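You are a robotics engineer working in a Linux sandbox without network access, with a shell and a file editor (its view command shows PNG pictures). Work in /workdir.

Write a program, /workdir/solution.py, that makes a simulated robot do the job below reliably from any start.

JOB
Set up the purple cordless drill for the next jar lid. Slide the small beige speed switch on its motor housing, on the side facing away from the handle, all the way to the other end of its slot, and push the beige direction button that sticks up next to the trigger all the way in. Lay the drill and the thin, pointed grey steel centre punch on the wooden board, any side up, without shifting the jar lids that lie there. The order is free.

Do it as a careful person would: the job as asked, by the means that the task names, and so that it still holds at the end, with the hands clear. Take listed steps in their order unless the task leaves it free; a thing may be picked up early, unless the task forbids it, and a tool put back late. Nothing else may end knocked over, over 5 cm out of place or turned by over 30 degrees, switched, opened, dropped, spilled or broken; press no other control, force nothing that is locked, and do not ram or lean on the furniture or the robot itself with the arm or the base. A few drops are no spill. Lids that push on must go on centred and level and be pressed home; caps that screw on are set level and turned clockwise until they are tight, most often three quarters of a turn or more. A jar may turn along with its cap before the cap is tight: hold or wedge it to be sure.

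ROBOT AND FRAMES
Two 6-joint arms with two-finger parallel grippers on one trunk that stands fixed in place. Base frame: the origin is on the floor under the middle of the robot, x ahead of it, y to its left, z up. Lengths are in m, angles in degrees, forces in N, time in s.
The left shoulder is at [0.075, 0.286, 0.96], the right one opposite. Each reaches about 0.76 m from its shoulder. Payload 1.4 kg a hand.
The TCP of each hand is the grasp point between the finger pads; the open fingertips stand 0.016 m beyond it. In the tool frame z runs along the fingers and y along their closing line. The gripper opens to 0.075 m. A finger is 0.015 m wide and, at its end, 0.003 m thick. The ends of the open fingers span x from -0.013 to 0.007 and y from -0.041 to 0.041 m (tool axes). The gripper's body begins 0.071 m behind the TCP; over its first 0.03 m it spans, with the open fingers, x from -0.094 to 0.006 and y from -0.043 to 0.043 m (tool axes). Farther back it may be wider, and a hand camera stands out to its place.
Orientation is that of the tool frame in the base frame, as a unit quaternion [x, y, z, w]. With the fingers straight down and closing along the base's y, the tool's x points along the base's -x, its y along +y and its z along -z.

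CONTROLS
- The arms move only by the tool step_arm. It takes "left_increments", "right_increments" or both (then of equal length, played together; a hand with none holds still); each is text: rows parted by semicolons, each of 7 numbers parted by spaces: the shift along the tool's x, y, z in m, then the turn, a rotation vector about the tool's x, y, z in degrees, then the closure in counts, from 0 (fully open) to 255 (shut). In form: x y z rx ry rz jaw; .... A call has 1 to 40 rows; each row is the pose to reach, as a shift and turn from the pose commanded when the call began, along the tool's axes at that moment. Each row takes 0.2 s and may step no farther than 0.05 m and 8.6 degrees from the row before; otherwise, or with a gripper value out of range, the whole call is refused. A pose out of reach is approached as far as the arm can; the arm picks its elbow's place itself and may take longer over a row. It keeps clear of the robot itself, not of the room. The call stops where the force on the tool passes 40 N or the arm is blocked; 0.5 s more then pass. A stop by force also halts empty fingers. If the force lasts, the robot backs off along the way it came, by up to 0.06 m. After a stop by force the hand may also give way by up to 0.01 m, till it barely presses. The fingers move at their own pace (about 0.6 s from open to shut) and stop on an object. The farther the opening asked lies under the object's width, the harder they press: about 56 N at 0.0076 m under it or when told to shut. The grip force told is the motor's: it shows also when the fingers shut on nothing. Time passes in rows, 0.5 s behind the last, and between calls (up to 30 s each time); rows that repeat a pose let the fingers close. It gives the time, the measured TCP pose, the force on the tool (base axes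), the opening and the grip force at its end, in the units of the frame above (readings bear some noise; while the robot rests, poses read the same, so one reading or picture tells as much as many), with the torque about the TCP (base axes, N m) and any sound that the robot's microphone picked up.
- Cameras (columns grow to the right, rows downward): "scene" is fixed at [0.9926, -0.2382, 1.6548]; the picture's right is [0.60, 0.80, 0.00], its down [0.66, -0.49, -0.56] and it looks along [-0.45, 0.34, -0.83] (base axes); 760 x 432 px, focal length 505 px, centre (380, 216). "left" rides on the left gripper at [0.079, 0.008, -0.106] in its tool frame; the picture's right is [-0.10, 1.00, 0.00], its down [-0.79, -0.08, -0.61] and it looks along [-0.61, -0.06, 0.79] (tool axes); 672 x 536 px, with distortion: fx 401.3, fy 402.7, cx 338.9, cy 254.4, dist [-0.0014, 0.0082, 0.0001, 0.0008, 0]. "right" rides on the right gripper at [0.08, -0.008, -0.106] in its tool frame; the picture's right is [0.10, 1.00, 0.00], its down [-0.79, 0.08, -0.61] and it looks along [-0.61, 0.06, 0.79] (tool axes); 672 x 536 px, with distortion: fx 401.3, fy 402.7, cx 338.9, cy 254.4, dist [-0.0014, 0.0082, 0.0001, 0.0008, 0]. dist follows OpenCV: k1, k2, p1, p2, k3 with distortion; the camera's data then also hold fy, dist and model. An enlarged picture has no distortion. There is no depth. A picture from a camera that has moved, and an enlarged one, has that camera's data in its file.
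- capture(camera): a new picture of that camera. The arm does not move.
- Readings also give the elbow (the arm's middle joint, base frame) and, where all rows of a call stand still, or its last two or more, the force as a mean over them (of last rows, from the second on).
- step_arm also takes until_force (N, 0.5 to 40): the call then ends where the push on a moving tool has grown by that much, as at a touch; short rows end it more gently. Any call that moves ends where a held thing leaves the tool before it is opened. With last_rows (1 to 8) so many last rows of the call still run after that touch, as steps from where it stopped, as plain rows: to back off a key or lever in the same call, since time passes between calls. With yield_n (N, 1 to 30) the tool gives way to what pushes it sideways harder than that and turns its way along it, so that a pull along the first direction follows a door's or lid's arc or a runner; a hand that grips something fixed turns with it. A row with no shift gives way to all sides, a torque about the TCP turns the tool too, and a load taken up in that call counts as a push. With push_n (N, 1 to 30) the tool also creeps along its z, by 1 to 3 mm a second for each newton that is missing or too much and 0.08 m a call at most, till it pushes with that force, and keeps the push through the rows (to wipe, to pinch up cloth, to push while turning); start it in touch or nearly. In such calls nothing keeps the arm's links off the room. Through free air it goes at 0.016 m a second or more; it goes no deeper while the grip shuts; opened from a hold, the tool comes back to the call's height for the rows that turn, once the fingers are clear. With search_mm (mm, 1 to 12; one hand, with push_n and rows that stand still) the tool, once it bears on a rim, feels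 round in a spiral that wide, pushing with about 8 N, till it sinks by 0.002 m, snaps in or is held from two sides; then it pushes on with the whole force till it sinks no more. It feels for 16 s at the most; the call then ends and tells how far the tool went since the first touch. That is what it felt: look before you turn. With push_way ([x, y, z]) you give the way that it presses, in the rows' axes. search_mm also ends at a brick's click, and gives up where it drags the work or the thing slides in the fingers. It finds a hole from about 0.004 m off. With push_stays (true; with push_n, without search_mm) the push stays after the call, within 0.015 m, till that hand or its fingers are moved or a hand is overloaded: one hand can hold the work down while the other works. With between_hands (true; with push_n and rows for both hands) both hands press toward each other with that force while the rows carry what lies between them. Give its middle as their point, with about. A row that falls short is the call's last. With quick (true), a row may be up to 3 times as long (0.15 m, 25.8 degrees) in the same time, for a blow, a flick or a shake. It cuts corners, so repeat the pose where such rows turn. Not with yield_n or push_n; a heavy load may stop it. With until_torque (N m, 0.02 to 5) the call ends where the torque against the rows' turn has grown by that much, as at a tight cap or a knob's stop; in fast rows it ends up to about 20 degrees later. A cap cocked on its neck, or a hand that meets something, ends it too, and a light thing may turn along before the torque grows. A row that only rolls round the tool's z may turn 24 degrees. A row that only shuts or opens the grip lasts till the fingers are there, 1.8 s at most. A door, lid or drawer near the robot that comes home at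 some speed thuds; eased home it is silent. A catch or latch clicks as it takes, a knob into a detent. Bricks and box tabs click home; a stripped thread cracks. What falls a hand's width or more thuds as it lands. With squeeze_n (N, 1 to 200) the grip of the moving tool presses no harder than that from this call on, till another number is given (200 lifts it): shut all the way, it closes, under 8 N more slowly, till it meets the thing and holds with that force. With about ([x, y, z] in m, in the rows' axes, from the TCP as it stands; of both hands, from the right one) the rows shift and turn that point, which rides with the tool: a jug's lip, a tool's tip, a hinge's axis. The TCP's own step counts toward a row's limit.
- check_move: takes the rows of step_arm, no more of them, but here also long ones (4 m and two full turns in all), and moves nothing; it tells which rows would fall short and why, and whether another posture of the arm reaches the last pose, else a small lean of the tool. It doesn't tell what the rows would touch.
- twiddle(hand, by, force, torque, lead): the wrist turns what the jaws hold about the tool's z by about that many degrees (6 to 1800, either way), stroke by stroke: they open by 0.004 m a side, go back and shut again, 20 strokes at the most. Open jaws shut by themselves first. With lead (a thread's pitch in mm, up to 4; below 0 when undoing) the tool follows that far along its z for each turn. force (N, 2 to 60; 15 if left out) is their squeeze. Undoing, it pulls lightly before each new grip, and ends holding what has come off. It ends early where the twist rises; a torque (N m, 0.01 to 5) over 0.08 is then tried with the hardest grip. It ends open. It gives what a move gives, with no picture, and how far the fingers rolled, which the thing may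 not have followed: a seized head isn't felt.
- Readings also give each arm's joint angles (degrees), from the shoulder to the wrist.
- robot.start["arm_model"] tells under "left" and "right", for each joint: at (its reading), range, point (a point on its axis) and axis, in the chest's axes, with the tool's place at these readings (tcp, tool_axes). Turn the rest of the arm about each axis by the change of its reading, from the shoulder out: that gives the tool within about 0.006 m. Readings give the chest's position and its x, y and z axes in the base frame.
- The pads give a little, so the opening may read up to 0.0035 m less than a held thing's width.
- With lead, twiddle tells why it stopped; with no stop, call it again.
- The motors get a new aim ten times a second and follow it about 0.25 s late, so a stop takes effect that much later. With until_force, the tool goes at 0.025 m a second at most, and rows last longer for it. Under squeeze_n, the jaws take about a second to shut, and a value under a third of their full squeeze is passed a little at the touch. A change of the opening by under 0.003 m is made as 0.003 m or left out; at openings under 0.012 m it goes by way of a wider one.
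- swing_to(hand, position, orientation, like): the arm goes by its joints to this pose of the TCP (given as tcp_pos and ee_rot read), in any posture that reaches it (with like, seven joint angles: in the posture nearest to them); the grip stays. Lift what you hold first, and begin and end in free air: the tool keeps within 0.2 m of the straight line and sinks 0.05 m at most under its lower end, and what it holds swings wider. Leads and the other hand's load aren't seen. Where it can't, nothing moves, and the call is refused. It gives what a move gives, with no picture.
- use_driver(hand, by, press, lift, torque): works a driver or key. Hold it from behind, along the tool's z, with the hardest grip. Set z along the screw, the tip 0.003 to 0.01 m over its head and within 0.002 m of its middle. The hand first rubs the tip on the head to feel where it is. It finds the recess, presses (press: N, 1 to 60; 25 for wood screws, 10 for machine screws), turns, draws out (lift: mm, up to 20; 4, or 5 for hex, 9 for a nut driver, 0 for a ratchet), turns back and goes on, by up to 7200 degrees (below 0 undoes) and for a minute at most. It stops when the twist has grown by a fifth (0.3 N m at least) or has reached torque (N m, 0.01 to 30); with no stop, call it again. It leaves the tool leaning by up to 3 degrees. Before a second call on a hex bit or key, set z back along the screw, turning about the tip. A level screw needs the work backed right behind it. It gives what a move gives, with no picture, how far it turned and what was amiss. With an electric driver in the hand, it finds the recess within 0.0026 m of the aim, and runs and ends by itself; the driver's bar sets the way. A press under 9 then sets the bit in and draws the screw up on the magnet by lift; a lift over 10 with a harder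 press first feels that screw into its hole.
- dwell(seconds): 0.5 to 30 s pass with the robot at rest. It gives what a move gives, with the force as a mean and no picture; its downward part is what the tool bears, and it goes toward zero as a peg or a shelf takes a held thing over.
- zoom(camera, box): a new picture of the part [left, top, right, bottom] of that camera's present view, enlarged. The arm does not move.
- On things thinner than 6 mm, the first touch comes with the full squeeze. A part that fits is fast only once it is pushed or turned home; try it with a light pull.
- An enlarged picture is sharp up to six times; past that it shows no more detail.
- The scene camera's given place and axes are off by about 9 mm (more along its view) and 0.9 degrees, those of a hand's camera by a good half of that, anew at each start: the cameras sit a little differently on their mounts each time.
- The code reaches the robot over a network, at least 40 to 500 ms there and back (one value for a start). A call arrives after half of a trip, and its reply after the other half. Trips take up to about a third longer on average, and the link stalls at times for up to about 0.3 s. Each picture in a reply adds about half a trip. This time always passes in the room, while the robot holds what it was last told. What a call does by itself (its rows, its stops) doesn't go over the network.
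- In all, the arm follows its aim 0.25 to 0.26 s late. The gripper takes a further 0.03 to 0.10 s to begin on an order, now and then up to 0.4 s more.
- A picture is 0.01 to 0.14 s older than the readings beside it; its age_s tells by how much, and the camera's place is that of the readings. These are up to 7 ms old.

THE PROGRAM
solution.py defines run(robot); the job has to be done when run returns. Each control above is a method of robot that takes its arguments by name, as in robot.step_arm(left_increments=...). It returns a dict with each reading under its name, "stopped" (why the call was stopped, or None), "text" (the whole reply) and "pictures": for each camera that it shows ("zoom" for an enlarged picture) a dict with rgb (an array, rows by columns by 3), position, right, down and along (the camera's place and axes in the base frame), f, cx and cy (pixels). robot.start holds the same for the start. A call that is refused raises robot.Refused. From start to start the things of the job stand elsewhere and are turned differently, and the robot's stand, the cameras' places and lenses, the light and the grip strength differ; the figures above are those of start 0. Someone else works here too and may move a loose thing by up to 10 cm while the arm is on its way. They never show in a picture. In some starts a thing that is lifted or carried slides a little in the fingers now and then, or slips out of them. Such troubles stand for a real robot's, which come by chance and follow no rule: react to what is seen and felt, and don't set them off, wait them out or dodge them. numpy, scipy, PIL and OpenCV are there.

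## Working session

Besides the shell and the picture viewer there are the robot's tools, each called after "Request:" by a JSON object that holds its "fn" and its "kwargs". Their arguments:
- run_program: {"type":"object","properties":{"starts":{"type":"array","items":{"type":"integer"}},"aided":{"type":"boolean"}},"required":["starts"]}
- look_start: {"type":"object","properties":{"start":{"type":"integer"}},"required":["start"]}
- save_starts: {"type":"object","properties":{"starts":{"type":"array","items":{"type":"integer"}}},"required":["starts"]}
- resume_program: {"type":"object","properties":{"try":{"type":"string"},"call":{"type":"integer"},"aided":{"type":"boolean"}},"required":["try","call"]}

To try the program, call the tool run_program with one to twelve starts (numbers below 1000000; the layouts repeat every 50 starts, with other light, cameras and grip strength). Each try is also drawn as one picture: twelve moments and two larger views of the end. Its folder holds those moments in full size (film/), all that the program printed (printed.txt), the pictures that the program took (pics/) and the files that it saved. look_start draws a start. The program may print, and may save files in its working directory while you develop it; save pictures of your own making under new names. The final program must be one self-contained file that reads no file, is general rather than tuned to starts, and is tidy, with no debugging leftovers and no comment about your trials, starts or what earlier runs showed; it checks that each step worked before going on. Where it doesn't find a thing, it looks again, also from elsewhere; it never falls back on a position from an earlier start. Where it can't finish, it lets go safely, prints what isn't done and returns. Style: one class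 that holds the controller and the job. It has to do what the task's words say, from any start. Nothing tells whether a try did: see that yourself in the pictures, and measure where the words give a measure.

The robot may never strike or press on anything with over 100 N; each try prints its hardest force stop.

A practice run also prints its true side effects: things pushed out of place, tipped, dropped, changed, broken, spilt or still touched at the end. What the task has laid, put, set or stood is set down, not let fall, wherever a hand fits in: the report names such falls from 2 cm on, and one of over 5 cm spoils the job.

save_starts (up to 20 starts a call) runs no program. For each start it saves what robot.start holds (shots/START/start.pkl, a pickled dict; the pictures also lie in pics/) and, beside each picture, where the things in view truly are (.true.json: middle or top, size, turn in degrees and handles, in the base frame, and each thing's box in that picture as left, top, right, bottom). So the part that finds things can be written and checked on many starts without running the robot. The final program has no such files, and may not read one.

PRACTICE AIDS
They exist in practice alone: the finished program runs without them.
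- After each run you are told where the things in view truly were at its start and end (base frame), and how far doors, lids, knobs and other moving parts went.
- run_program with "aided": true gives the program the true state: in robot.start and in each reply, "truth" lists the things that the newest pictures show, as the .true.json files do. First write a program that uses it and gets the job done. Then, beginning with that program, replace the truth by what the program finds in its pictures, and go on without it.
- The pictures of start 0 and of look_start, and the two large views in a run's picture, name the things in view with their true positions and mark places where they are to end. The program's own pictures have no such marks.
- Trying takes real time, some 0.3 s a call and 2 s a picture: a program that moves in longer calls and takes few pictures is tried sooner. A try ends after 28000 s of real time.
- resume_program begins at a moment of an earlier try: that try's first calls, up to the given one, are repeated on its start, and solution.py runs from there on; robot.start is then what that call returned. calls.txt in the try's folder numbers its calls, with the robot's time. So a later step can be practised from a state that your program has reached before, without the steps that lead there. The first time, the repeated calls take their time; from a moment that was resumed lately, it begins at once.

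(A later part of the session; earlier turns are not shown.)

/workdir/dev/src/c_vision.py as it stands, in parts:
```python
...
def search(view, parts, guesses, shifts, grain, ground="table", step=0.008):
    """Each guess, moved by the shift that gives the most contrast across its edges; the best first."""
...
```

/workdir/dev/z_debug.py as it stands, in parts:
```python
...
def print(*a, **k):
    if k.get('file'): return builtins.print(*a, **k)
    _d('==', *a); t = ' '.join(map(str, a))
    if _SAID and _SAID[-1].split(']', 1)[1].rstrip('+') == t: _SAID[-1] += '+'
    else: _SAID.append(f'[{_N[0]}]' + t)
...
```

```bash
cd /workdir; for r in runs/02[345]_*; do echo -n "$(basename $r) "; awk '/^== press/{p=1} /^== slide/{p=0} p&&/ at \[/{print}' $r/detail.txt | python3 -c "
import sys,re
L=[l for l in sys.stdin]
for l in L:
    m=re.search(r'F \[(.*?)\]',l)
    if m:
        F=eval(m[1])
        if abs(F[2])>7 or 'stopped' in l: print(l.strip()[:110],end=' | ')
print()
"; done
```

```text
023_start1 # 84 r at [401 -89 827] err [10 12 30] [-5  0  0] F [-3.9, -2.1, 11.3] w 0.0 | 
023_start19 
023_start32 # 105 r at [354 -78 826] err [13 16 28] [-5  3  0] F [-1.7, 1.4, 15.4] w 0.0 | 
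023_start4 # 156 l at [375  12 831] err [15 -9 34] [-5  1  0] F [-1.3, 0.7, 11.9] w 0.0 | 
023_start7 # 115 l at [388   4 827] err [ 22 -13  36] [-5  5  0] F [0.5, -1.2, 15.2] w 0.0 | # 126 l at [389   3 826] err [ 35 -22  52] [-8  7  0] F [-0.6, -0.6, 19.8] w 0.0 | # 136 l at [385   6 824] err [ 45 -28  66] [-10   9   1] F [-2.5, 1.7, 24.4] w 0.0 | # 146 l at [383   7 819] err [ 58 -35  75] [-13  11   1] F [1.6, -0.8, 29.0] w 0.0 | 
024_start13 
024_start19 # 123 r at [293 -93 826] err [ 5 12 21] [-4  1  0] F [0.6, -1.3, 14.3] w 0.0 | 
024_start25 # 125 r at [ 431 -103  824] err [23  6 34] [5 3 0] F [0.0, 0.9, 14.3] w 0.0 | 
024_start26 
024_start3 # 91 r at [352 -22 827] err [14 19 32] [-5  3  0] F [-2.3, -0.7, 13.4] w 0.0 | 
024_start34 # 259 l at [331  71 826] err [  7 -13  25] [4 1 0] F [-0.6, 0.6, 13.5] w 0.0 | 
024_start37 # 88 r at [408 -57 830] err [23 11 33] [5 4 0] F [-1.6, -1.7, 12.9] w 0.0 | 
024_start41 # 109 r at [361 -77 826] err [12 17 28] [-5  3  0] F [1.9, 0.8, 15.1] w 0.0 | 
025_start13 # 94 r at [351 -39 827] err [14 20 32] [-6  3  0] F [0.0, -0.8, 0.8] w 0.0 stopped in row 6 (right hand): the  | 
025_start23 # 97 r at [ 384 -182  824] err [17 12 24] [-4  3  0] F [0.6, 0.6, 14.2] w 0.0 | 
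025_start26 # 154 r at [ 434 -102  825] err [24  6 34] [5 4 0] F [-1.4, -0.9, 12.1] w 0.0 | 
025_start46 # 87 l at [412  99 858] err [16 -9 31] [ 0 -5  0] F [2.6, -0.9, 15.2] w 0.0 | 
025_start49 # 86 r at [405 -54 827] err [16 20 33] [-5  4  0] F [-3.6, -1.4, 10.7] w 0.0 | 
025_start61 # 85 r at [370 -76 827] err [13 16 29] [-5  3  0] F [2.6, 1.4, 14.0] w 0.0 | 
```

Request:
{"fn": "run_program", "kwargs": {"starts": [50,52,55,56,58,59,60,62,64,65,66,67], "aided": true}}

```text
start 50: the program ran to its end; ended at 350 s after 212 calls; force stops 0; side effects: none; picture: runs/026_start50/film.png
truly, at the start (base frame, m): drill speed switch middle [0.598, -0.213, 0.793], slid to 0.0 (shut 0.0, open 0.009); drill direction switch middle [0.647, -0.176, 0.797], slid to 0.004 (shut -0.004, open 0.004); cordless drill middle [0.672, -0.16, 0.793], turned 135.0 degrees; backing board top [0.687, 0.273, 0.793], turned 162.0 degrees; centre punch middle [0.333, -0.016, 0.765], turned 155.0 degrees; pine backing board middle [0.639, 0.288, 0.776], turned 162.0 degrees; drill chuck middle [0.56, -0.134, 0.793], turned to -0.0 degrees (shut 0.0, open 360.0); screw band middle [0.47, 0.276, 0.801], turned -123.0 degrees; pilot-holed jar lid middle [0.47, 0.276, 0.796], turned -123.0 degrees; drill trigger middle [0.648, -0.151, 0.793], slid to -0.0 (shut 0.0, open 0.007); chalk marker middle [0.354, 0.398, 0.768], turned -41.0 degrees; tall chalkboard sticker middle [0.269, 0.425, 0.761], turned -49.0 degrees
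truly, at the end (base frame, m): drill speed switch middle [0.743, 0.284, 0.827], slid to 0.009 (shut 0.0, open 0.009); cordless drill middle [0.659, 0.251, 0.827], turned -66.0 degrees; pine backing board middle [0.639, 0.288, 0.776], turned 162.0 degrees; binder cover middle [0.14, 0.68, 0.792], turned to -0.0 degrees (shut 0.0, open 100.0); oval chalkboard sticker middle [0.221, 0.461, 0.761], turned -49.0 degrees; punched card page middle [0.145, 0.676, 0.764], turned -39.0 degrees; oval chalkboard sticker middle [0.257, 0.493, 0.761], turned -49.0 degrees; ring binder middle [0.141, 0.679, 0.774], turned -39.0 degrees; sticker card middle [0.297, 0.488, 0.76], turned -49.0 degrees; tall chalkboard sticker middle [0.269, 0.425, 0.761], turned -49.0 degrees; long chalkboard sticker middle [0.312, 0.5, 0.761], turned -49.0 degrees; square chalkboard sticker middle [0.324, 0.551, 0.761], turned -49.0 degrees; oval chalkboard sticker middle [0.362, 0.506, 0.761], turned -49.0 degrees; chalk marker middle [0.354, 0.398, 0.768], turned -41.0 degrees; marker cap middle [0.387, 0.437, 0.768], turned -41.0 degrees; chalk marker middle [0.414, 0.641, 0.768], turned -122.0 degrees
truly, parts that move: drill speed switch slides from 0 (shut) to 9 (open) mm: 0 at the start, 0 to 9 on the way, 9 at the end; drill direction switch slides from -4 (shut) to 4 (open) mm: 4 at the start, -4 to 4 on the way, -4 at the end; drill chuck turns from 0 (shut) to 360 (open) degrees: -0 at the start, -0.1 to -0 on the way, -0.1 at the end; drill trigger slides from 0 (shut) to 7 (open) mm: -0 at the start, -0 to -0 on the way, -0 at the end; binder cover turns from 0 (shut) to 100 (open) degrees: -0 at the start, -0 to -0 on the way, -0 at the end; binder spine turns from 0 (shut) to 88 (open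) degrees: -0 at the start, -0 to -0 on the way, -0 at the end
[9]punch l0 c11 [46]drill r180 c6 [77]drill r-102 c8 [104]press [133]slide [176]drill l78 c7 [212]The job is done. cpu 54

start 52: the program ran to its end; ended at 318 s after 174 calls; force stops 0; side effects: none; picture: runs/026_start52/film.png
truly, at the start (base frame, m): drill speed switch middle [0.563, -0.249, 0.793], slid to 0.0 (shut 0.0, open 0.009); drill direction switch middle [0.611, -0.212, 0.797], slid to 0.004 (shut -0.004, open 0.004); cordless drill middle [0.637, -0.195, 0.793], turned 135.0 degrees; backing board top [0.605, 0.25, 0.793], turned -58.0 degrees; centre punch middle [0.377, 0.104, 0.765], turned 102.0 degrees; pine backing board middle [0.632, 0.208, 0.776], turned -58.0 degrees; chalk marker middle [0.318, 0.363, 0.768], turned -41.0 degrees; tall chalkboard sticker middle [0.234, 0.39, 0.761], turned -49.0 degrees; drill chuck middle [0.525, -0.169, 0.793], turned to -0.0 degrees (shut 0.0, open 360.0); marker cap middle [0.352, 0.401, 0.768], turned -41.0 degrees; screw band middle [0.632, 0.131, 0.801], turned 3.0 degrees; drilled jar lid middle [0.632, 0.131, 0.796], turned 3.0 degrees; oval chalkboard sticker middle [0.186, 0.426, 0.761], turned -49.0 degrees
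truly, at the end (base frame, m): drill speed switch middle [0.653, 0.368, 0.826], slid to 0.009 (shut 0.0, open 0.009); drill direction switch middle [0.607, 0.328, 0.822], slid to -0.004 (shut -0.004, open 0.004); cordless drill middle [0.58, 0.314, 0.826], turned -50.0 degrees; backing board top [0.605, 0.25, 0.793], turned -58.0 degrees; centre punch middle [0.635, 0.214, 0.798], turned -176.0 degrees; pine backing board middle [0.632, 0.208, 0.776], turned -58.0 degrees; binder cover middle [0.105, 0.644, 0.792], turned to -0.0 degrees (shut 0.0, open 100.0); oval chalkboard sticker middle [0.222, 0.457, 0.761], turned -49.0 degrees; oval chalkboard sticker middle [0.186, 0.426, 0.761], turned -49.0 degrees; punched card page middle [0.11, 0.641, 0.764], turned -39.0 degrees; sticker card middle [0.262, 0.453, 0.76], turned -49.0 degrees; ring binder middle [0.106, 0.643, 0.774], turned -39.0 degrees; long chalkboard sticker middle [0.276, 0.464, 0.761], turned -49.0 degrees; square chalkboard sticker middle [0.289, 0.516, 0.761], turned -49.0 degrees; tall chalkboard sticker middle [0.234, 0.39, 0.761], turned -49.0 degrees; oval chalkboard sticker middle [0.327, 0.47, 0.761], turned -49.0 degrees
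truly, parts that move: drill speed switch slides from 0 (shut) to 9 (open) mm: 0 at the start, 0 to 9 on the way, 9 at the end; drill direction switch slides from -4 (shut) to 4 (open) mm: 4 at the start, -4 to 4 on the way, -4 at the end; drill chuck turns from 0 (shut) to 360 (open) degrees: -0 at the start, -0.1 to -0 on the way, -0.1 at the end; binder cover turns from 0 (shut) to 100 (open) degrees: -0 at the start, -0 to -0 on the way, -0 at the end; drill trigger slides from 0 (shut) to 7 (open) mm: -0 at the start, -0 to -0 on the way, -0 at the end; clippers handle turns from 0 (shut) to 20 (open) degrees: 20 at the start, 20 to 20 on the way, 20 at the end
[10]punch l0 c8 [48]drill r-102 c9 [78]press [106]slide [150]drill l78 c7 [174]The job is done. cpu 40

start 55: the program ran to its end; ended at 359 s after 198 calls; force stops 0; side effects: none; picture: runs/026_start55/film.png
truly, at the start (base frame, m): drill speed switch middle [0.563, -0.249, 0.793], slid to 0.0 (shut 0.0, open 0.009); cordless drill middle [0.637, -0.195, 0.793], turned 135.0 degrees; backing board top [0.651, 0.273, 0.793], turned -62.0 degrees; centre punch middle [0.319, 0.139, 0.765], turned 141.0 degrees; pine backing board middle [0.675, 0.229, 0.776], turned -62.0 degrees; chalk marker middle [0.318, 0.363, 0.768], turned -41.0 degrees; drill chuck middle [0.525, -0.169, 0.793], turned to -0.0 degrees (shut 0.0, open 360.0)
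truly, at the end (base frame, m): cordless drill middle [0.637, 0.339, 0.827], turned -59.0 degrees; backing board top [0.651, 0.273, 0.793], turned -62.0 degrees; centre punch middle [0.614, 0.205, 0.798], turned 64.0 degrees; pine backing board middle [0.675, 0.229, 0.776], turned -62.0 degrees
truly, parts that move: drill speed switch slides from 0 (shut) to 9 (open) mm: 0 at the start, 0 to 9 on the way, 9 at the end; drill chuck turns from 0 (shut) to 360 (open) degrees: -0 at the start, -0.1 to -0 on the way, -0.1 at the end; drill trigger slides from 0 (shut) to 7 (open) mm: -0 at the start, -0 to -0 on the way, -0 at the end; clippers handle turns from 0 (shut) to 20 (open) degrees: 20 at the start, 20 to 20 on the way, 20 at the end; binder cover turns from 0 (shut) to 100 (open) degrees: -0 at the start, -0 to -0 on the way, -0 at the end; drill direction switch slides from -4 (shut) to 4 (open) mm: 4 at the start, -4 to 4 on the way, -4 at the end; binder rings turns from 0 (shut) to 35 (open) degrees: -0 at the start, -0 to -0 on the way, -0 at the end; binder spine turns from 0 (shut) to 88 (open) degrees: -0 at the start, -0 to -0 on the way, -0 at the end
[9]punch l0 c10 [44]drill r-102 c9 [56]Trouble: the right hand stays 8 mm off its aim. [64]drill r-102 c12 [91]press [122]slide [169]drill l78 c8 [198]The job is done. cpu 55

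start 56: the program ran to its end; ended at 299 s after 176 calls; force stops 0; side effects: none; picture: runs/026_start56/film.png
truly, at the start (base frame, m): drill speed switch middle [0.598, -0.284, 0.793], slid to 0.0 (shut 0.0, open 0.009); drill direction switch middle [0.647, -0.247, 0.797], slid to 0.004 (shut -0.004, open 0.004); cordless drill middle [0.672, -0.231, 0.793], turned 135.0 degrees; backing board top [0.536, 0.144, 0.793], turned 58.0 degrees; centre punch middle [0.291, 0.044, 0.765], turned -161.0 degrees; pine backing board middle [0.562, 0.186, 0.776], turned 58.0 degrees; drill chuck middle [0.56, -0.205, 0.793], turned to -0.0 degrees (shut 0.0, open 360.0); chalk marker middle [0.354, 0.327, 0.768], turned -41.0 degrees; tall chalkboard sticker middle [0.269, 0.354, 0.761], turned -49.0 degrees; drill trigger middle [0.648, -0.222, 0.793], slid to -0.0 (shut 0.0, open 0.007); marker cap middle [0.387, 0.366, 0.768], turned -41.0 degrees; oval chalkboard sticker middle [0.221, 0.39, 0.761], turned -49.0 degrees; screw band middle [0.631, 0.22, 0.801], turned 119.0 degrees; sticker card middle [0.297, 0.417, 0.76], turned -49.0 degrees; drilled jar lid middle [0.631, 0.22, 0.796], turned 119.0 degrees; oval chalkboard sticker middle [0.257, 0.422, 0.761], turned -49.0 degrees
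truly, at the end (base frame, m): drill speed switch middle [0.416, 0.032, 0.826], slid to 0.009 (shut 0.0, open 0.009); cordless drill middle [0.429, 0.122, 0.826], turned 174.0 degrees; backing board top [0.536, 0.144, 0.793], turned 58.0 degrees; centre punch middle [0.536, 0.263, 0.798], turned -79.0 degrees; pine backing board middle [0.562, 0.186, 0.776], turned 58.0 degrees; binder cover middle [0.141, 0.609, 0.792], turned to -0.0 degrees (shut 0.0, open 100.0); punched card page middle [0.145, 0.605, 0.764], turned -39.0 degrees; ring binder middle [0.141, 0.608, 0.774], turned -39.0 degrees; oval chalkboard sticker middle [0.221, 0.39, 0.761], turned -49.0 degrees; oval chalkboard sticker middle [0.257, 0.422, 0.761], turned -49.0 degrees; sticker card middle [0.297, 0.417, 0.76], turned -49.0 degrees; square chalkboard sticker middle [0.324, 0.48, 0.761], turned -49.0 degrees; long chalkboard sticker middle [0.312, 0.429, 0.761], turned -49.0 degrees; tall chalkboard sticker middle [0.269, 0.354, 0.761], turned -49.0 degrees; oval chalkboard sticker middle [0.362, 0.435, 0.761], turned -49.0 degrees; chalk marker middle [0.414, 0.57, 0.768], turned -122.0 degrees
truly, parts that move: drill speed switch slides from 0 (shut) to 9 (open) mm: 0 at the start, 0 to 9 on the way, 9 at the end; drill direction switch slides from -4 (shut) to 4 (open) mm: 4 at the start, -4 to 4 on the way, -4 at the end; drill chuck turns from 0 (shut) to 360 (open) degrees: -0 at the start, -0.1 to -0 on the way, -0.1 at the end; drill trigger slides from 0 (shut) to 7 (open) mm: -0 at the start, -0 to -0 on the way, -0 at the end; binder cover turns from 0 (shut) to 100 (open) degrees: -0 at the start, -0 to -0 on the way, -0 at the end
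[10]punch l0 c10 [44]drill r180 c6 [75]drill r-102 c12 [101]press [130]slide [176]The job is done. cpu 56

start 58: the program ran to its end; ended at 349 s after 195 calls; force stops 0; side effects: none; picture: runs/026_start58/film.png
truly, at the start (base frame, m): drill speed switch middle [0.633, -0.249, 0.793], slid to 0.0 (shut 0.0, open 0.009); drill direction switch middle [0.682, -0.212, 0.797], slid to 0.004 (shut -0.004, open 0.004); cordless drill middle [0.707, -0.195, 0.793], turned 135.0 degrees; backing board top [0.56, 0.204, 0.793], turned -33.0 degrees; centre punch middle [0.446, -0.052, 0.765], turned 58.0 degrees; pine backing board middle [0.602, 0.177, 0.776], turned -33.0 degrees; drill chuck middle [0.595, -0.169, 0.793], turned to -0.0 degrees (shut 0.0, open 360.0); chalk marker middle [0.389, 0.363, 0.768], turned -41.0 degrees; tall chalkboard sticker middle [0.304, 0.39, 0.761], turned -49.0 degrees; drill trigger middle [0.683, -0.187, 0.793], slid to -0.0 (shut 0.0, open 0.007); oval chalkboard sticker middle [0.257, 0.426, 0.761], turned -49.0 degrees; marker cap middle [0.422, 0.401, 0.768], turned -41.0 degrees; screw band middle [0.635, 0.107, 0.801], turned 28.0 degrees; drilled jar lid middle [0.635, 0.107, 0.796], turned 28.0 degrees
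truly, at the end (base frame, m): cordless drill middle [0.509, 0.261, 0.826], turned -29.0 degrees; backing board top [0.56, 0.204, 0.793], turned -33.0 degrees; centre punch middle [0.588, 0.184, 0.798], turned 62.0 degrees; pine backing board middle [0.602, 0.177, 0.776], turned -33.0 degrees; binder cover middle [0.176, 0.644, 0.792], turned to -0.0 degrees (shut 0.0, open 100.0); punched card page middle [0.18, 0.641, 0.764], turned -39.0 degrees; ring binder middle [0.177, 0.643, 0.774], turned -39.0 degrees; oval chalkboard sticker middle [0.257, 0.426, 0.761], turned -49.0 degrees; oval chalkboard sticker middle [0.293, 0.457, 0.761], turned -49.0 degrees; sticker card middle [0.332, 0.453, 0.76], turned -49.0 degrees; tall chalkboard sticker middle [0.304, 0.39, 0.761], turned -49.0 degrees; long chalkboard sticker middle [0.347, 0.464, 0.761], turned -49.0 degrees; square chalkboard sticker middle [0.36, 0.516, 0.761], turned -49.0 degrees; oval chalkboard sticker middle [0.398, 0.47, 0.761], turned -49.0 degrees; chalk marker middle [0.389, 0.363, 0.768], turned -41.0 degrees; marker cap middle [0.422, 0.401, 0.768], turned -41.0 degrees
truly, parts that move: drill speed switch slides from 0 (shut) to 9 (open) mm: 0 at the start, 0 to 9 on the way, 9 at the end; drill direction switch slides from -4 (shut) to 4 (open) mm: 4 at the start, -4 to 4 on the way, -4 at the end; drill chuck turns from 0 (shut) to 360 (open) degrees: -0 at the start, -0.1 to -0 on the way, -0.1 at the end; drill trigger slides from 0 (shut) to 7 (open) mm: -0 at the start, -0 to -0 on the way, -0 at the end; binder cover turns from 0 (shut) to 100 (open) degrees: -0 at the start, -0 to -0 on the way, -0 at the end; binder spine turns from 0 (shut) to 88 (open) degrees: -0 at the start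, -0 to -0 on the way, -0 at the end
[9]punch l0 c9 [45]drill r180 c7 [71]drill r-102 c8 [96]press [123]slide [168]drill l78 c7 [195]The job is done. cpu 50

start 59: the program ran to its end; ended at 306 s after 167 calls; force stops 0; side effects: none; picture: runs/026_start59/film.png
truly, at the start (base frame, m): drill speed switch middle [0.527, -0.214, 0.793], slid to 0.0 (shut 0.0, open 0.009); drill direction switch middle [0.576, -0.176, 0.797], slid to 0.004 (shut -0.004, open 0.004); cordless drill middle [0.601, -0.16, 0.793], turned 135.0 degrees; backing board top [0.545, 0.209, 0.793], turned 152.0 degrees; centre punch middle [0.292, 0.119, 0.765], turned 159.0 degrees; pine backing board middle [0.501, 0.231, 0.776], turned 152.0 degrees; screw band middle [0.333, 0.251, 0.801], turned -133.0 degrees; pilot-holed jar lid middle [0.333, 0.251, 0.796], turned -133.0 degrees; drill chuck middle [0.489, -0.134, 0.793], turned to -0.0 degrees (shut 0.0, open 360.0); screw band middle [0.462, 0.298, 0.801], turned -147.0 degrees; drilled jar lid middle [0.462, 0.298, 0.796], turned -147.0 degrees; drill trigger middle [0.577, -0.151, 0.793], slid to -0.0 (shut 0.0, open 0.007); chalk marker middle [0.283, 0.398, 0.768], turned -41.0 degrees; battery pack middle [0.674, -0.096, 0.793], turned 135.0 degrees
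truly, at the end (base frame, m): drill speed switch middle [0.652, 0.255, 0.826], slid to 0.009 (shut 0.0, open 0.009); cordless drill middle [0.592, 0.187, 0.826], turned -38.0 degrees; backing board top [0.545, 0.209, 0.793], turned 152.0 degrees; centre punch middle [0.463, 0.205, 0.798], turned -154.0 degrees; pine backing board middle [0.501, 0.231, 0.776], turned 152.0 degrees
truly, parts that move: drill speed switch slides from 0 (shut) to 9 (open) mm: 0 at the start, 0 to 9 on the way, 9 at the end; drill direction switch slides from -4 (shut) to 4 (open) mm: 4 at the start, -4 to 4 on the way, -4 at the end; drill chuck turns from 0 (shut) to 360 (open) degrees: -0 at the start, -0.1 to -0 on the way, -0.1 at the end; drill trigger slides from 0 (shut) to 7 (open) mm: -0 at the start, -0 to -0 on the way, -0 at the end; clippers handle turns from 0 (shut) to 20 (open) degrees: 20 at the start, 20 to 20 on the way, 20 at the end; binder cover turns from 0 (shut) to 100 (open) degrees: -0 at the start, -0 to -0 on the way, -0 at the end; binder spine turns from 0 (shut) to 88 (open) degrees: -0 at the start, -0 to -0 on the way, -0 at the end
[9]punch l0 c7 [47]drill r-102 c9 [73]press [99]slide [140]drill l78 c6 [167]The job is done. cpu 44

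start 60: the program ran to its end; ended at 345 s after 172 calls; force stops 0; side effects: none; picture: runs/026_start60/film.png
truly, at the start (base frame, m): drill speed switch middle [0.563, -0.249, 0.793], slid to 0.0 (shut 0.0, open 0.009); cordless drill middle [0.637, -0.195, 0.793], turned 135.0 degrees; backing board top [0.493, 0.198, 0.793], turned 42.0 degrees; centre punch middle [0.313, 0.027, 0.765], turned 56.0 degrees; pine backing board middle [0.529, 0.232, 0.776], turned 42.0 degrees; chalk marker middle [0.318, 0.363, 0.768], turned -41.0 degrees; tall chalkboard sticker middle [0.234, 0.39, 0.761], turned -49.0 degrees; drill chuck middle [0.525, -0.169, 0.793], turned to -0.0 degrees (shut 0.0, open 360.0); marker cap middle [0.351, 0.401, 0.768], turned -41.0 degrees; screw band middle [0.605, 0.245, 0.801], turned 103.0 degrees; drilled jar lid middle [0.605, 0.245, 0.796], turned 103.0 degrees; oval chalkboard sticker middle [0.186, 0.426, 0.761], turned -49.0 degrees
truly, at the end (base frame, m): drill speed switch middle [0.449, 0.092, 0.826], slid to 0.009 (shut 0.0, open 0.009); cordless drill middle [0.443, 0.182, 0.826], turned -173.0 degrees; backing board top [0.493, 0.198, 0.793], turned 42.0 degrees; centre punch middle [0.514, 0.283, 0.798], turned 98.0 degrees; pine backing board middle [0.529, 0.232, 0.776], turned 42.0 degrees; binder cover middle [0.105, 0.644, 0.792], turned to -0.0 degrees (shut 0.0, open 100.0); oval chalkboard sticker middle [0.222, 0.457, 0.761], turned -49.0 degrees; oval chalkboard sticker middle [0.186, 0.426, 0.761], turned -49.0 degrees; punched card page middle [0.109, 0.641, 0.764], turned -39.0 degrees; sticker card middle [0.261, 0.453, 0.76], turned -49.0 degrees; long chalkboard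 sticker middle [0.276, 0.464, 0.761], turned -49.0 degrees; ring binder middle [0.106, 0.644, 0.774], turned -39.0 degrees; square chalkboard sticker middle [0.289, 0.516, 0.761], turned -49.0 degrees; tall chalkboard sticker middle [0.234, 0.39, 0.761], turned -49.0 degrees; oval chalkboard sticker middle [0.327, 0.47, 0.761], turned -49.0 degrees; chalk marker middle [0.318, 0.363, 0.768], turned -41.0 degrees
truly, parts that move: drill speed switch slides from 0 (shut) to 9 (open) mm: 0 at the start, 0 to 9 on the way, 9 at the end; drill chuck turns from 0 (shut) to 360 (open) degrees: -0 at the start, -0.2 to -0 on the way, -0.2 at the end; binder cover turns from 0 (shut) to 100 (open) degrees: -0 at the start, -0 to -0 on the way, -0 at the end; drill trigger slides from 0 (shut) to 7 (open) mm: -0 at the start, -0 to -0 on the way, -0 at the end; drill direction switch slides from -4 (shut) to 4 (open) mm: 4 at the start, -4 to 4 on the way, -4 at the end; clippers handle turns from 0 (shut) to 20 (open) degrees: 20 at the start, 20 to 20 on the way, 20 at the end
[9]punch l180 c6 [46]drill r-102 c9 [76]press [102]drill l78 c7 [126]slide [172]The job is done. cpu 44

start 62: the program ran to its end; ended at 404 s after 203 calls; force stops 0; side effects: none; picture: runs/026_start62/film.png
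truly, at the start (base frame, m): cordless drill middle [0.637, -0.124, 0.793], turned 135.0 degrees; backing board top [0.645, 0.358, 0.793], turned -45.0 degrees; centre punch middle [0.435, 0.064, 0.765], turned 27.0 degrees; pine backing board middle [0.681, 0.323, 0.776], turned -45.0 degrees; chalk marker middle [0.318, 0.434, 0.768], turned -41.0 degrees; drill chuck middle [0.525, -0.098, 0.793], turned to -0.0 degrees (shut 0.0, open 360.0); tall chalkboard sticker middle [0.234, 0.46, 0.761], turned -49.0 degrees; marker cap middle [0.352, 0.472, 0.768], turned -41.0 degrees; oval chalkboard sticker middle [0.186, 0.496, 0.761], turned -49.0 degrees; sticker card middle [0.262, 0.523, 0.76], turned -49.0 degrees; screw band middle [0.698, 0.248, 0.801], turned 16.0 degrees; drill trigger middle [0.612, -0.116, 0.793], slid to -0.0 (shut 0.0, open 0.007); drilled jar lid middle [0.698, 0.248, 0.796], turned 16.0 degrees
truly, at the end (base frame, m): cordless drill middle [0.603, 0.397, 0.826], turned -25.0 degrees; backing board top [0.645, 0.358, 0.793], turned -45.0 degrees; pine backing board middle [0.681, 0.323, 0.776], turned -45.0 degrees; oval chalkboard sticker middle [0.186, 0.496, 0.761], turned -49.0 degrees; oval chalkboard sticker middle [0.222, 0.528, 0.761], turned -49.0 degrees; tall chalkboard sticker middle [0.234, 0.46, 0.761], turned -49.0 degrees; sticker card middle [0.262, 0.523, 0.76], turned -49.0 degrees; long chalkboard sticker middle [0.276, 0.535, 0.761], turned -49.0 degrees; square chalkboard sticker middle [0.289, 0.587, 0.761], turned -49.0 degrees; binder cover middle [0.105, 0.715, 0.792], turned to -0.0 degrees (shut 0.0, open 100.0); chalk marker middle [0.318, 0.434, 0.768], turned -41.0 degrees; oval chalkboard sticker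 middle [0.327, 0.541, 0.761], turned -49.0 degrees; marker cap middle [0.352, 0.472, 0.768], turned -41.0 degrees; punched card page middle [0.11, 0.711, 0.764], turned -39.0 degrees; ring binder middle [0.106, 0.714, 0.774], turned -39.0 degrees; chalk marker middle [0.379, 0.676, 0.768], turned -122.0 degrees
truly, parts that move: drill chuck turns from 0 (shut) to 360 (open) degrees: -0 at the start, -0.1 to -0 on the way, -0.1 at the end; drill trigger slides from 0 (shut) to 7 (open) mm: -0 at the start, -0 to -0 on the way, -0 at the end; binder cover turns from 0 (shut) to 100 (open) degrees: -0 at the start, -0 to -0 on the way, -0 at the end; drill direction switch slides from -4 (shut) to 4 (open) mm: 4 at the start, -4 to 4 on the way, -4 at the end; clippers handle turns from 0 (shut) to 20 (open) degrees: 20 at the start, 20 to 20 on the way, 20 at the end; drill speed switch slides from 0 (shut) to 9 (open) mm: 0 at the start, 0 to 9 on the way, 9 at the end
[10]punch l180 c10 [18]Trouble: the punch isn't where it was seen. [27]punch l180 c11 [61]drill r-102 c11 [91]press [119]slide [164]drill l78 c7 [203]The job is done. cpu 68

start 64: the program ran to its end; ended at 310 s after 173 calls; force stops 0; side effects: none; picture: runs/026_start64/film.png
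truly, at the start (base frame, m): drill speed switch middle [0.527, -0.213, 0.793], slid to 0.0 (shut 0.0, open 0.009); drill direction switch middle [0.576, -0.176, 0.797], slid to 0.004 (shut -0.004, open 0.004); cordless drill middle [0.601, -0.16, 0.793], turned 135.0 degrees; backing board top [0.632, 0.337, 0.793], turned -139.0 degrees; centre punch middle [0.386, 0.09, 0.765], turned 179.0 degrees; pine backing board middle [0.595, 0.303, 0.776], turned -139.0 degrees; screw band middle [0.518, 0.153, 0.801], turned -64.0 degrees; pilot-holed jar lid middle [0.518, 0.153, 0.796], turned -64.0 degrees; drill chuck middle [0.489, -0.134, 0.793], turned to -0.0 degrees (shut 0.0, open 360.0); chalk marker middle [0.283, 0.398, 0.768], turned -41.0 degrees; screw band middle [0.519, 0.291, 0.801], turned -78.0 degrees; drilled jar lid middle [0.519, 0.291, 0.796], turned -78.0 degrees; tall chalkboard sticker middle [0.198, 0.425, 0.761], turned -49.0 degrees; marker cap middle [0.316, 0.437, 0.768], turned -41.0 degrees; drill trigger middle [0.577, -0.151, 0.793], slid to -0.0 (shut 0.0, open 0.007)
truly, at the end (base frame, m): drill speed switch middle [0.729, 0.317, 0.826], slid to 0.009 (shut 0.0, open 0.009); drill direction switch middle [0.675, 0.344, 0.822], slid to -0.004 (shut -0.004, open 0.004); cordless drill middle [0.652, 0.363, 0.826], turned -118.0 degrees; backing board top [0.632, 0.337, 0.793], turned -139.0 degrees; centre punch middle [0.607, 0.263, 0.798], turned -95.0 degrees; pine backing board middle [0.595, 0.303, 0.776], turned -139.0 degrees; oval chalkboard sticker middle [0.186, 0.492, 0.761], turned -49.0 degrees; oval chalkboard sticker middle [0.15, 0.461, 0.761], turned -49.0 degrees; binder cover middle [0.07, 0.679, 0.792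], turned to -0.0 degrees (shut 0.0, open 100.0); sticker card middle [0.226, 0.488, 0.76], turned -49.0 degrees; long chalkboard sticker middle [0.241, 0.5, 0.761], turned -49.0 degrees; square chalkboard sticker middle [0.253, 0.551, 0.761], turned -49.0 degrees; tall chalkboard sticker middle [0.198, 0.425, 0.761], turned -49.0 degrees; punched card page middle [0.074, 0.676, 0.764], turned -39.0 degrees; ring binder middle [0.07, 0.679, 0.774], turned -39.0 degrees; oval chalkboard sticker middle [0.292, 0.506, 0.761], turned -49.0 degrees
truly, parts that move: drill speed switch slides from 0 (shut) to 9 (open) mm: 0 at the start, 0 to 9 on the way, 9 at the end; drill direction switch slides from -4 (shut) to 4 (open) mm: 4 at the start, -4 to 4 on the way, -4 at the end; drill chuck turns from 0 (shut) to 360 (open) degrees: -0 at the start, -0.2 to -0 on the way, -0.2 at the end; drill trigger slides from 0 (shut) to 7 (open) mm: -0 at the start, -0 to -0 on the way, -0 at the end; binder cover turns from 0 (shut) to 100 (open) degrees: -0 at the start, -0 to -0 on the way, -0 at the end; clippers handle turns from 0 (shut) to 20 (open) degrees: 20 at the start, 20 to 20 on the way, 20 at the end
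[10]punch l0 c9 [45]drill r-102 c8 [75]press [104]slide [147]drill l78 c8 [173]The job is done. cpu 44

start 65: the program ran to its end; ended at 328 s after 177 calls; force stops 0; side effects: none; picture: runs/026_start65/film.png
truly, at the start (base frame, m): drill speed switch middle [0.563, -0.249, 0.793], slid to 0.0 (shut 0.0, open 0.009); drill direction switch middle [0.611, -0.212, 0.797], slid to 0.004 (shut -0.004, open 0.004); cordless drill middle [0.637, -0.195, 0.793], turned 135.0 degrees; backing board top [0.639, 0.227, 0.793], turned -42.0 degrees; centre punch middle [0.356, 0.062, 0.765], turned -114.0 degrees; pine backing board middle [0.677, 0.195, 0.776], turned -42.0 degrees; chalk marker middle [0.318, 0.363, 0.768], turned -41.0 degrees; drill chuck middle [0.525, -0.169, 0.793], turned to -0.0 degrees (shut 0.0, open 360.0); tall chalkboard sticker middle [0.234, 0.39, 0.761], turned -49.0 degrees; marker cap middle [0.352, 0.401, 0.768], turned -41.0 degrees; oval chalkboard sticker middle [0.186, 0.426, 0.761], turned -49.0 degrees
truly, at the end (base frame, m): drill speed switch middle [0.66, 0.364, 0.826], slid to 0.009 (shut 0.0, open 0.009); drill direction switch middle [0.623, 0.316, 0.822], slid to -0.004 (shut -0.004, open 0.004); cordless drill middle [0.6, 0.297, 0.826], turned -39.0 degrees; backing board top [0.639, 0.227, 0.793], turned -42.0 degrees; centre punch middle [0.657, 0.214, 0.798], turned 25.0 degrees; pine backing board middle [0.677, 0.195, 0.776], turned -42.0 degrees; binder cover middle [0.105, 0.644, 0.792], turned to -0.0 degrees (shut 0.0, open 100.0); oval chalkboard sticker middle [0.222, 0.457, 0.761], turned -49.0 degrees; oval chalkboard sticker middle [0.186, 0.426, 0.761], turned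 -49.0 degrees; punched card page middle [0.11, 0.641, 0.764], turned -39.0 degrees; ring binder middle [0.106, 0.643, 0.774], turned -39.0 degrees; sticker card middle [0.262, 0.453, 0.76], turned -49.0 degrees; square chalkboard sticker middle [0.289, 0.516, 0.761], turned -49.0 degrees; long chalkboard sticker middle [0.276, 0.464, 0.761], turned -49.0 degrees; tall chalkboard sticker middle [0.234, 0.39, 0.761], turned -49.0 degrees; oval chalkboard sticker middle [0.327, 0.47, 0.761], turned -49.0 degrees
truly, parts that move: drill speed switch slides from 0 (shut) to 9 (open) mm: 0 at the start, 0 to 9 on the way, 9 at the end; drill direction switch slides from -4 (shut) to 4 (open) mm: 4 at the start, -4 to 4 on the way, -4 at the end; drill chuck turns from 0 (shut) to 360 (open) degrees: -0 at the start, -0.1 to -0 on the way, -0.1 at the end; binder cover turns from 0 (shut) to 100 (open) degrees: -0 at the start, -0 to -0 on the way, -0 at the end; drill trigger slides from 0 (shut) to 7 (open) mm: -0 at the start, -0 to -0 on the way, -0 at the end; clippers handle turns from 0 (shut) to 20 (open) degrees: 20 at the start, 20 to 20 on the way, 20 at the end
[9]punch l180 c10 [48]drill r-102 c9 [79]press [105]slide [150]drill l78 c8 [177]The job is done. cpu 48

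start 66: the program ran to its end; ended at 313 s after 167 calls; force stops 0; side effects: none; picture: runs/026_start66/film.png
truly, at the start (base frame, m): drill speed switch middle [0.527, -0.213, 0.793], slid to 0.0 (shut 0.0, open 0.009); drill direction switch middle [0.576, -0.176, 0.797], slid to 0.004 (shut -0.004, open 0.004); cordless drill middle [0.601, -0.16, 0.793], turned 135.0 degrees; backing board top [0.495, 0.269, 0.793], turned -45.0 degrees; centre punch middle [0.34, 0.105, 0.765], turned 1.0 degrees; pine backing board middle [0.531, 0.234, 0.776], turned -45.0 degrees; screw band middle [0.548, 0.159, 0.801], turned 16.0 degrees; drilled jar lid middle [0.548, 0.159, 0.796], turned 16.0 degrees; chalk marker middle [0.283, 0.398, 0.768], turned -41.0 degrees; drill chuck middle [0.489, -0.134, 0.793], turned to -0.0 degrees (shut 0.0, open 360.0); tall chalkboard sticker middle [0.198, 0.425, 0.761], turned -49.0 degrees; marker cap middle [0.316, 0.437, 0.768], turned -41.0 degrees
truly, at the end (base frame, m): drill direction switch middle [0.482, 0.344, 0.822], slid to -0.004 (shut -0.004, open 0.004); cordless drill middle [0.459, 0.325, 0.826], turned -39.0 degrees; backing board top [0.495, 0.269, 0.793], turned -45.0 degrees; centre punch middle [0.494, 0.224, 0.798], turned -114.0 degrees; pine backing board middle [0.531, 0.234, 0.776], turned -45.0 degrees; oval chalkboard sticker middle [0.186, 0.492, 0.761], turned -49.0 degrees; oval chalkboard sticker middle [0.15, 0.461, 0.761], turned -49.0 degrees; binder cover middle [0.07, 0.679, 0.792], turned to -0.0 degrees (shut 0.0, open 100.0); sticker card middle [0.226, 0.488, 0.76], turned -49.0 degrees; long chalkboard sticker middle [0.241, 0.5, 0.761], turned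 -49.0 degrees; square chalkboard sticker middle [0.253, 0.551, 0.761], turned -49.0 degrees; tall chalkboard sticker middle [0.198, 0.425, 0.761], turned -49.0 degrees; punched card page middle [0.074, 0.676, 0.764], turned -39.0 degrees; ring binder middle [0.07, 0.679, 0.774], turned -39.0 degrees; oval chalkboard sticker middle [0.292, 0.506, 0.761], turned -49.0 degrees; chalk marker middle [0.283, 0.398, 0.768], turned -41.0 degrees
truly, parts that move: drill speed switch slides from 0 (shut) to 9 (open) mm: 0 at the start, 0 to 9 on the way, 9 at the end; drill direction switch slides from -4 (shut) to 4 (open) mm: 4 at the start, -4 to 4 on the way, -4 at the end; drill chuck turns from 0 (shut) to 360 (open) degrees: -0 at the start, -0.1 to -0 on the way, -0.1 at the end; binder cover turns from 0 (shut) to 100 (open) degrees: -0 at the start, -0 to -0 on the way, -0 at the end; drill trigger slides from 0 (shut) to 7 (open) mm: -0 at the start, -0 to -0 on the way, -0 at the end; clippers handle turns from 0 (shut) to 20 (open) degrees: 20 at the start, 20 to 20 on the way, 20 at the end
[10]punch l180 c6 [44]drill r-102 c8 [72]press [95]slide [141]drill l78 c7 [167]The job is done. cpu 41

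start 67: the program ran to its end; ended at 398 s after 218 calls; force stops 0; side effects: none; picture: runs/026_start67/film.png
truly, at the start (base frame, m): drill speed switch middle [0.563, -0.249, 0.793], slid to 0.0 (shut 0.0, open 0.009); drill direction switch middle [0.611, -0.212, 0.797], slid to 0.004 (shut -0.004, open 0.004); cordless drill middle [0.637, -0.195, 0.793], turned 135.0 degrees; backing board top [0.518, 0.247, 0.793], turned 30.0 degrees; centre punch middle [0.415, -0.017, 0.765], turned 168.0 degrees; pine backing board middle [0.561, 0.273, 0.776], turned 30.0 degrees; chalk marker middle [0.318, 0.363, 0.768], turned -41.0 degrees; marker cap middle [0.352, 0.401, 0.768], turned -41.0 degrees; tall chalkboard sticker middle [0.234, 0.39, 0.761], turned -49.0 degrees; drill chuck middle [0.525, -0.169, 0.793], turned to -0.0 degrees (shut 0.0, open 360.0); screw band middle [0.638, 0.27, 0.801], turned 91.0 degrees; drilled jar lid middle [0.638, 0.27, 0.796], turned 91.0 degrees; oval chalkboard sticker middle [0.186, 0.426, 0.761], turned -49.0 degrees; sticker card middle [0.262, 0.453, 0.76], turned -49.0 degrees; long chalkboard sticker middle [0.276, 0.464, 0.761], turned -49.0 degrees; oval chalkboard sticker middle [0.327, 0.47, 0.761], turned -49.0 degrees
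truly, at the end (base frame, m): drill speed switch middle [0.457, 0.13, 0.826], slid to 0.009 (shut 0.0, open 0.009); cordless drill middle [0.445, 0.22, 0.826], turned -169.0 degrees; backing board top [0.518, 0.247, 0.793], turned 30.0 degrees; centre punch middle [0.537, 0.308, 0.798], turned -129.0 degrees; pine backing board middle [0.561, 0.273, 0.776], turned 30.0 degrees; binder cover middle [0.105, 0.644, 0.792], turned to -0.0 degrees (shut 0.0, open 100.0); oval chalkboard sticker middle [0.222, 0.457, 0.761], turned -49.0 degrees; oval chalkboard sticker middle [0.186, 0.426, 0.761], turned -49.0 degrees; sticker card middle [0.262, 0.453, 0.76], turned -49.0 degrees; punched card page middle [0.11, 0.641, 0.764], turned -39.0 degrees; long chalkboard sticker middle [0.276, 0.464, 0.761], turned -49.0 degrees; square chalkboard sticker middle [0.289, 0.516, 0.761], turned -49.0 degrees; tall chalkboard sticker middle [0.234, 0.39, 0.761], turned -49.0 degrees; ring binder middle [0.106, 0.643, 0.774], turned -39.0 degrees; oval chalkboard sticker middle [0.327, 0.47, 0.761], turned -49.0 degrees; chalk marker middle [0.318, 0.363, 0.768], turned -41.0 degrees
truly, parts that move: drill speed switch slides from 0 (shut) to 9 (open) mm: 0 at the start, 0 to 9 on the way, 9 at the end; drill direction switch slides from -4 (shut) to 4 (open) mm: 4 at the start, -4 to 4 on the way, -4 at the end; drill chuck turns from 0 (shut) to 360 (open) degrees: -0 at the start, -0.2 to -0 on the way, -0.2 at the end; binder cover turns from 0 (shut) to 100 (open) degrees: -0 at the start, -0 to -0 on the way, -0 at the end; drill trigger slides from 0 (shut) to 7 (open) mm: -0 at the start, -0 to -0 on the way, -0 at the end; clippers handle turns from 0 (shut) to 20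 (open) degrees: 20 at the start, 20 to 20 on the way, 20 at the end
[11]punch l0 c7 [48]drill r-102 c11 [77]press [104]slide [142]Trouble: can't see the speed switch. [156]drill l-102 c7 [183]slide [218]The job is done. cpu 63
```

```bash
cd /workdir; ls runs/026_start62 | grep -v '^o\|^map' ; ls runs/026_start62/film | head -20; cat dev/t47.py; awk '/^== punch/{p=1} p{print} /^== drill/{exit}' runs/026_start62/detail.txt | cut -c1-200 | head -42
```

```text
calls.txt
data.pkl
detail.txt
film
film.png
pics
printed.txt
solution.py
00_0s.png
01_17s.png
02_52s.png
03_77s.png
04_100s.png
05_130s.png
06_156s.png
07_177s.png
08_229s.png
09_289s.png
10_350s.png
11_404s.png
exec(open('/workdir/dev/lib.py').read())
import sys
for kind in ('punch','drill'):
  print(kind)
  for run in allruns(int(sys.argv[1])):
    L=open(f'/workdir/runs/{run}/detail.txt').read().split('\n'); o=[]
    for i,l in enumerate(L):
        if l.startswith('== '+kind) and ' up0 ' not in L[i+1]:
            g=np.array(re.search(r'to \[(.*?)\] (\S+)',L[i+1])[1].split(),float); gy=float(L[i+1].split()[-1])
            j=next((j for j in range(i+1,len(L)) if L[j].startswith(('SURVEY','== Trouble'))),None)
            if j is None or 'Trouble' in L[j]: continue
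            s={n:(p,y) for n,p,y in eval(L[j][7:L[j].index(' lids')])}[kind]
            e=[np.array(re.search(r'err \[(.*?)\]',L[k+1])[1].split(),int)[:2] for k in range(i,j) if L[k].startswith('  bear')]
            o.append(f"{(np.array(s[0])-g)[:2].astype(int)}{(s[1]-gy+180)%360-180:.0f} e{e[-1]}")
    if o: print(' ',run[2:3]+run[9:],*o,sep=' | ')
== punch l180 c10
   s0 t38>38 up42 to [676 323 798] -149
  travel
  # 11 l at [340 342 921] err [0 2 1] [ 0  0 -1] F [1.1, 0.2, 1.1] w 0.0749   
  # 12 capture left D=([637, -124, 793], 135.0, 90) P=([435, 64, 765], 27.0, 0) B=([681, 323, 776], -45.0, 0) bt=0.004
  tips q 0.91 [-1.8 -2.9  3.7]
  travel
  # 13 l at [386  48 857] err [-1  3  2] [0 1 1] F [-3.1, 4.4, 0.6] w 0.0749   
  # 15 l at [388  44 854] err [ 1 -1 -1] [0 0 0] F [-1.7, 4.4, 0.2] w 0.0281   
  # 16 capture left D=([637, -124, 793], 135.0, 90) P=([435, 64, 765], 27.0, 0) B=([681, 323, 776], -45.0, 0) tr=-0.0
  fit punch q 0.68 seen 1.00 moved [ 22 -16   1] [-0.1 -0.1  1.9] at [471  60 766]
  # 17 l at [440  42 816] err [ 0 -1  2] [ 0 -1 -1] F [-6.5, 5.9, 1.4] w 0.0281   
  # 18 capture left D=([637, -124, 793], 135.0, 90) P=([435, 64, 765], 27.0, 0) B=([681, 323, 776], -45.0, 0) tr=-0.0
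  fit punch q 0.37 seen 1.00 moved [-9  2  2] [ 0.  -0.1  0.8] at [462  63 769]
== Trouble: the punch isn't where it was seen.
  withdraw
  # 19 l at [384  15 882] err [ -1   2 -12] [-1  1  1] F [1.5, -1.2, -1.8] w 0.0281   
  # 20 swing r [0 0 0] 
  travel
  # 21 swing l [ 0  0 -1] 
  travel
  # 22 l at [ 142  531 1028] err [ 0  5 -2] [0 0 0] F [1.4, 2.1, 0.8] w 0.0281   
  # 24 capture scene D=([637, -124, 793], 135.0, 90) P=([435, 64, 765], 27.0, 0) B=([681, 323, 776], -45.0, 0)
  board q 0.87 seen 1.00 [-9  7 -4]
  punch? q 0.81 seen 1.00 [450  76 765]
  # 26 swing l [0 0 0] 
  travel
  # 27 swing r [0 0 0] 
  travel
SURVEY [('B', [676, 323, 793], 135), ('drill', [632, -125, 793], 135), ('punch', [450, 76, 765], -153)] lids 2
== punch l180 c11
   s0 t15>15 up42 to [532 399 798] -116
  travel
  # 28 l at [422  65 876] err [-3  1  2] [0 0 0] F [-4.7, 4.9, -1.0] w 0.0746   
  # 30 l at [425  64 875] err [-1  0  1] [0 0 0] F [-3.7, 2.4, 0.0] w 0.0284   
  # 31 capture left D=([637, -124, 793], 135.0, 90) P=([435, 64, 765], 27.0, 0) B=([681, 323, 776], -45.0, 0) tr=-0.0
  fit punch q 0.71 seen 1.00 moved [  6 -23   0] [-0.  -0.   2.3] at [455  54 765]
  # 32 l at [447  50 821] err [3 2 0] [0 0 0] F [-6.4, 6.1, -0.2] w 0.0284   
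  # 33 capture left D=([637, -124, 793], 135.0, 90) P=([435, 64, 765], 27.0, 0) B=([681, 323, 776], -45.0, 0) tr=-0.0
  fit punch q 0.58 seen 1.00 moved [-6  1  0] [ 0.1 -0.1  0.4] at [449  54 765]
  # 34 l at [448  51 792] err [ 0 -3  1] [0 0 0] F [-4.9, 3.6, 0.4] w 0.0284   
  # 35 l at [448  51 791] err [ 0 -2  0] [0 0 0] F [0.3, 0.0, 0.4] w 0.0284   
```

```bash
cd /workdir; grep -n -B22 "Trouble" runs/026_start55/detail.txt | cut -c1-180; echo; grep -B12 "Trouble" runs/026_start67/detail.txt | cut -c1-200
```

```text
63-  # 44 swing r [0 0 0] 
64-  travel
65-SURVEY [('B', [672, 225, 793], 118), ('drill', [635, -202, 793], 135), ('punch', [618, 215, 798], -116)] lids 2
66-== drill r-102 c9
67-   s0 t38>10 up114 to [440 -60 793] 180
68-  travel
69-  # 45 r at [299 -62 920] err [-1 -2  0] [0 0 0] F [-1.0, -1.3, -0.3] w 0.0749   
70-  # 46 capture right D=([637, -195, 793], 135.0, 90) P=([614, 205, 798], 64.0, 30) B=([675, 229, 776], -62.0, 0) tr=-0.0
71-  tips q 0.92 [ 0.7  0.8 -4.7]
72-  travel
73-  # 47 r at [ 606 -222  876] err [-2  2  7] [0 0 0] F [-3.0, 1.3, 1.8] w 0.0749   
74-  # 48 r at [ 606 -224  866] err [-1  0 -3] [0 0 0] F [-9.6, -0.7, -0.9] w 0.0749   
75-  # 49 capture right D=([637, -195, 793], 135.0, 90) P=([614, 205, 798], 64.0, 30) B=([675, 229, 776], -62.0, 0) bt=0.004 tr=-0.0
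76-  fit drill q 0.55 seen 0.63 moved [6 7 3] [-0.   0.6 -1.6] at [ 640 -195  796]
77-  # 50 r at [ 644 -200  832] err [ 2 -1  3] [-1 -1  0] F [-12.4, -1.8, 0.6] w 0.0749   
78-  # 51 r at [ 644 -199  831] err [2 0 2] [1 0 0] F [-2.4, -1.0, 1.4] w 0.0749   
79-  # 52 capture right D=([637, -195, 793], 135.0, 90) P=([614, 205, 798], 64.0, 30) B=([675, 229, 776], -62.0, 0) bt=0.004 tr=-0.0
80-  fit drill q 0.67 seen 0.49 moved [-3  4  0] [ 0.5 -0.8  0.1] at [ 638 -191  796]
81-  # 53 r at [ 662 -183  789] err [-1 -2 -4] [0 1 0] F [-12.0, -2.3, 1.9] w 0.0749   
82-  # 54 r at [ 663 -182  790] err [ 0 -1 -2] [0 0 0] F [-14.5, -2.3, 1.1] w 0.0749   
83-  # 55 r at [ 661 -179  788] err [-1  2 -5] [0 0 0] F [8.8, 1.5, -1.7] w 0.0749   
84-  # 56 r at [ 660 -180  785] err [-3  1 -7] [0 0 0] F [5.9, 0.0, -0.6] w 0.0749   
85:== Trouble: the right hand stays 8 mm off its aim.

  # 135 capture left D=([375, -85, 793], 26.0, 90) P=([537, 308, 798], -129.0, 30) B=([561, 273, 776], 30.0, 0) sw=0.0062 tr=-0.0
  fit drill q 0.69 seen 0.73 moved [-3 -1 -1] [ 1.   0.6 -0.3] at [369 -97 808]
  # 136 l at [346  14 807] err [-3  1 -1] [1 0 0] F [-3.6, 3.5, 1.8] w 0.0   
  # 137 l at [350  13 808] err [1 0 0] [0 0 0] F [-3.0, 2.7, 1.2] w 0.0   
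  # 138 l at [329  -4 810] err [72 34 -3] [-17   0  -1] F [13.1, 15.9, 3.3] w 0.0   
  # 138 r at [ 374 -107  789] err [-11   7  26] [-3 -3 -2] F [-3.2, -6.2, 20.6] w 0.0406   
  # 139 l at [348  10 809] err [-1 -2  1] [0 0 0] F [-3.9, 2.1, 0.8] w 0.0   
  # 139 r at [ 372 -107  788] err [32 32 39] [ 6 -7 -5] F [-0.8, -0.7, 19.4] w 0.0406   
  # 140 l at [339  31 842] err [ 2 -5 -1] [0 0 0] F [2.3, -3.3, -2.2] w 0.0   
  # 141 l at [335  37 841] err [-2  2 -2] [0 1 0] F [3.5, -3.9, -2.1] w 0.0   
  # 142 capture left D=([375, -86, 793], 26.0, 90) P=([537, 308, 798], -129.0, 30) B=([561, 273, 776], 30.0, 0) sw=0.009 tr=-0.0
  fit drill q 0.68 seen 0.70 moved [4 0 1] [-0.9 -0.6  0.7] at [373 -96 811]
== Trouble: can't see the speed switch.
```

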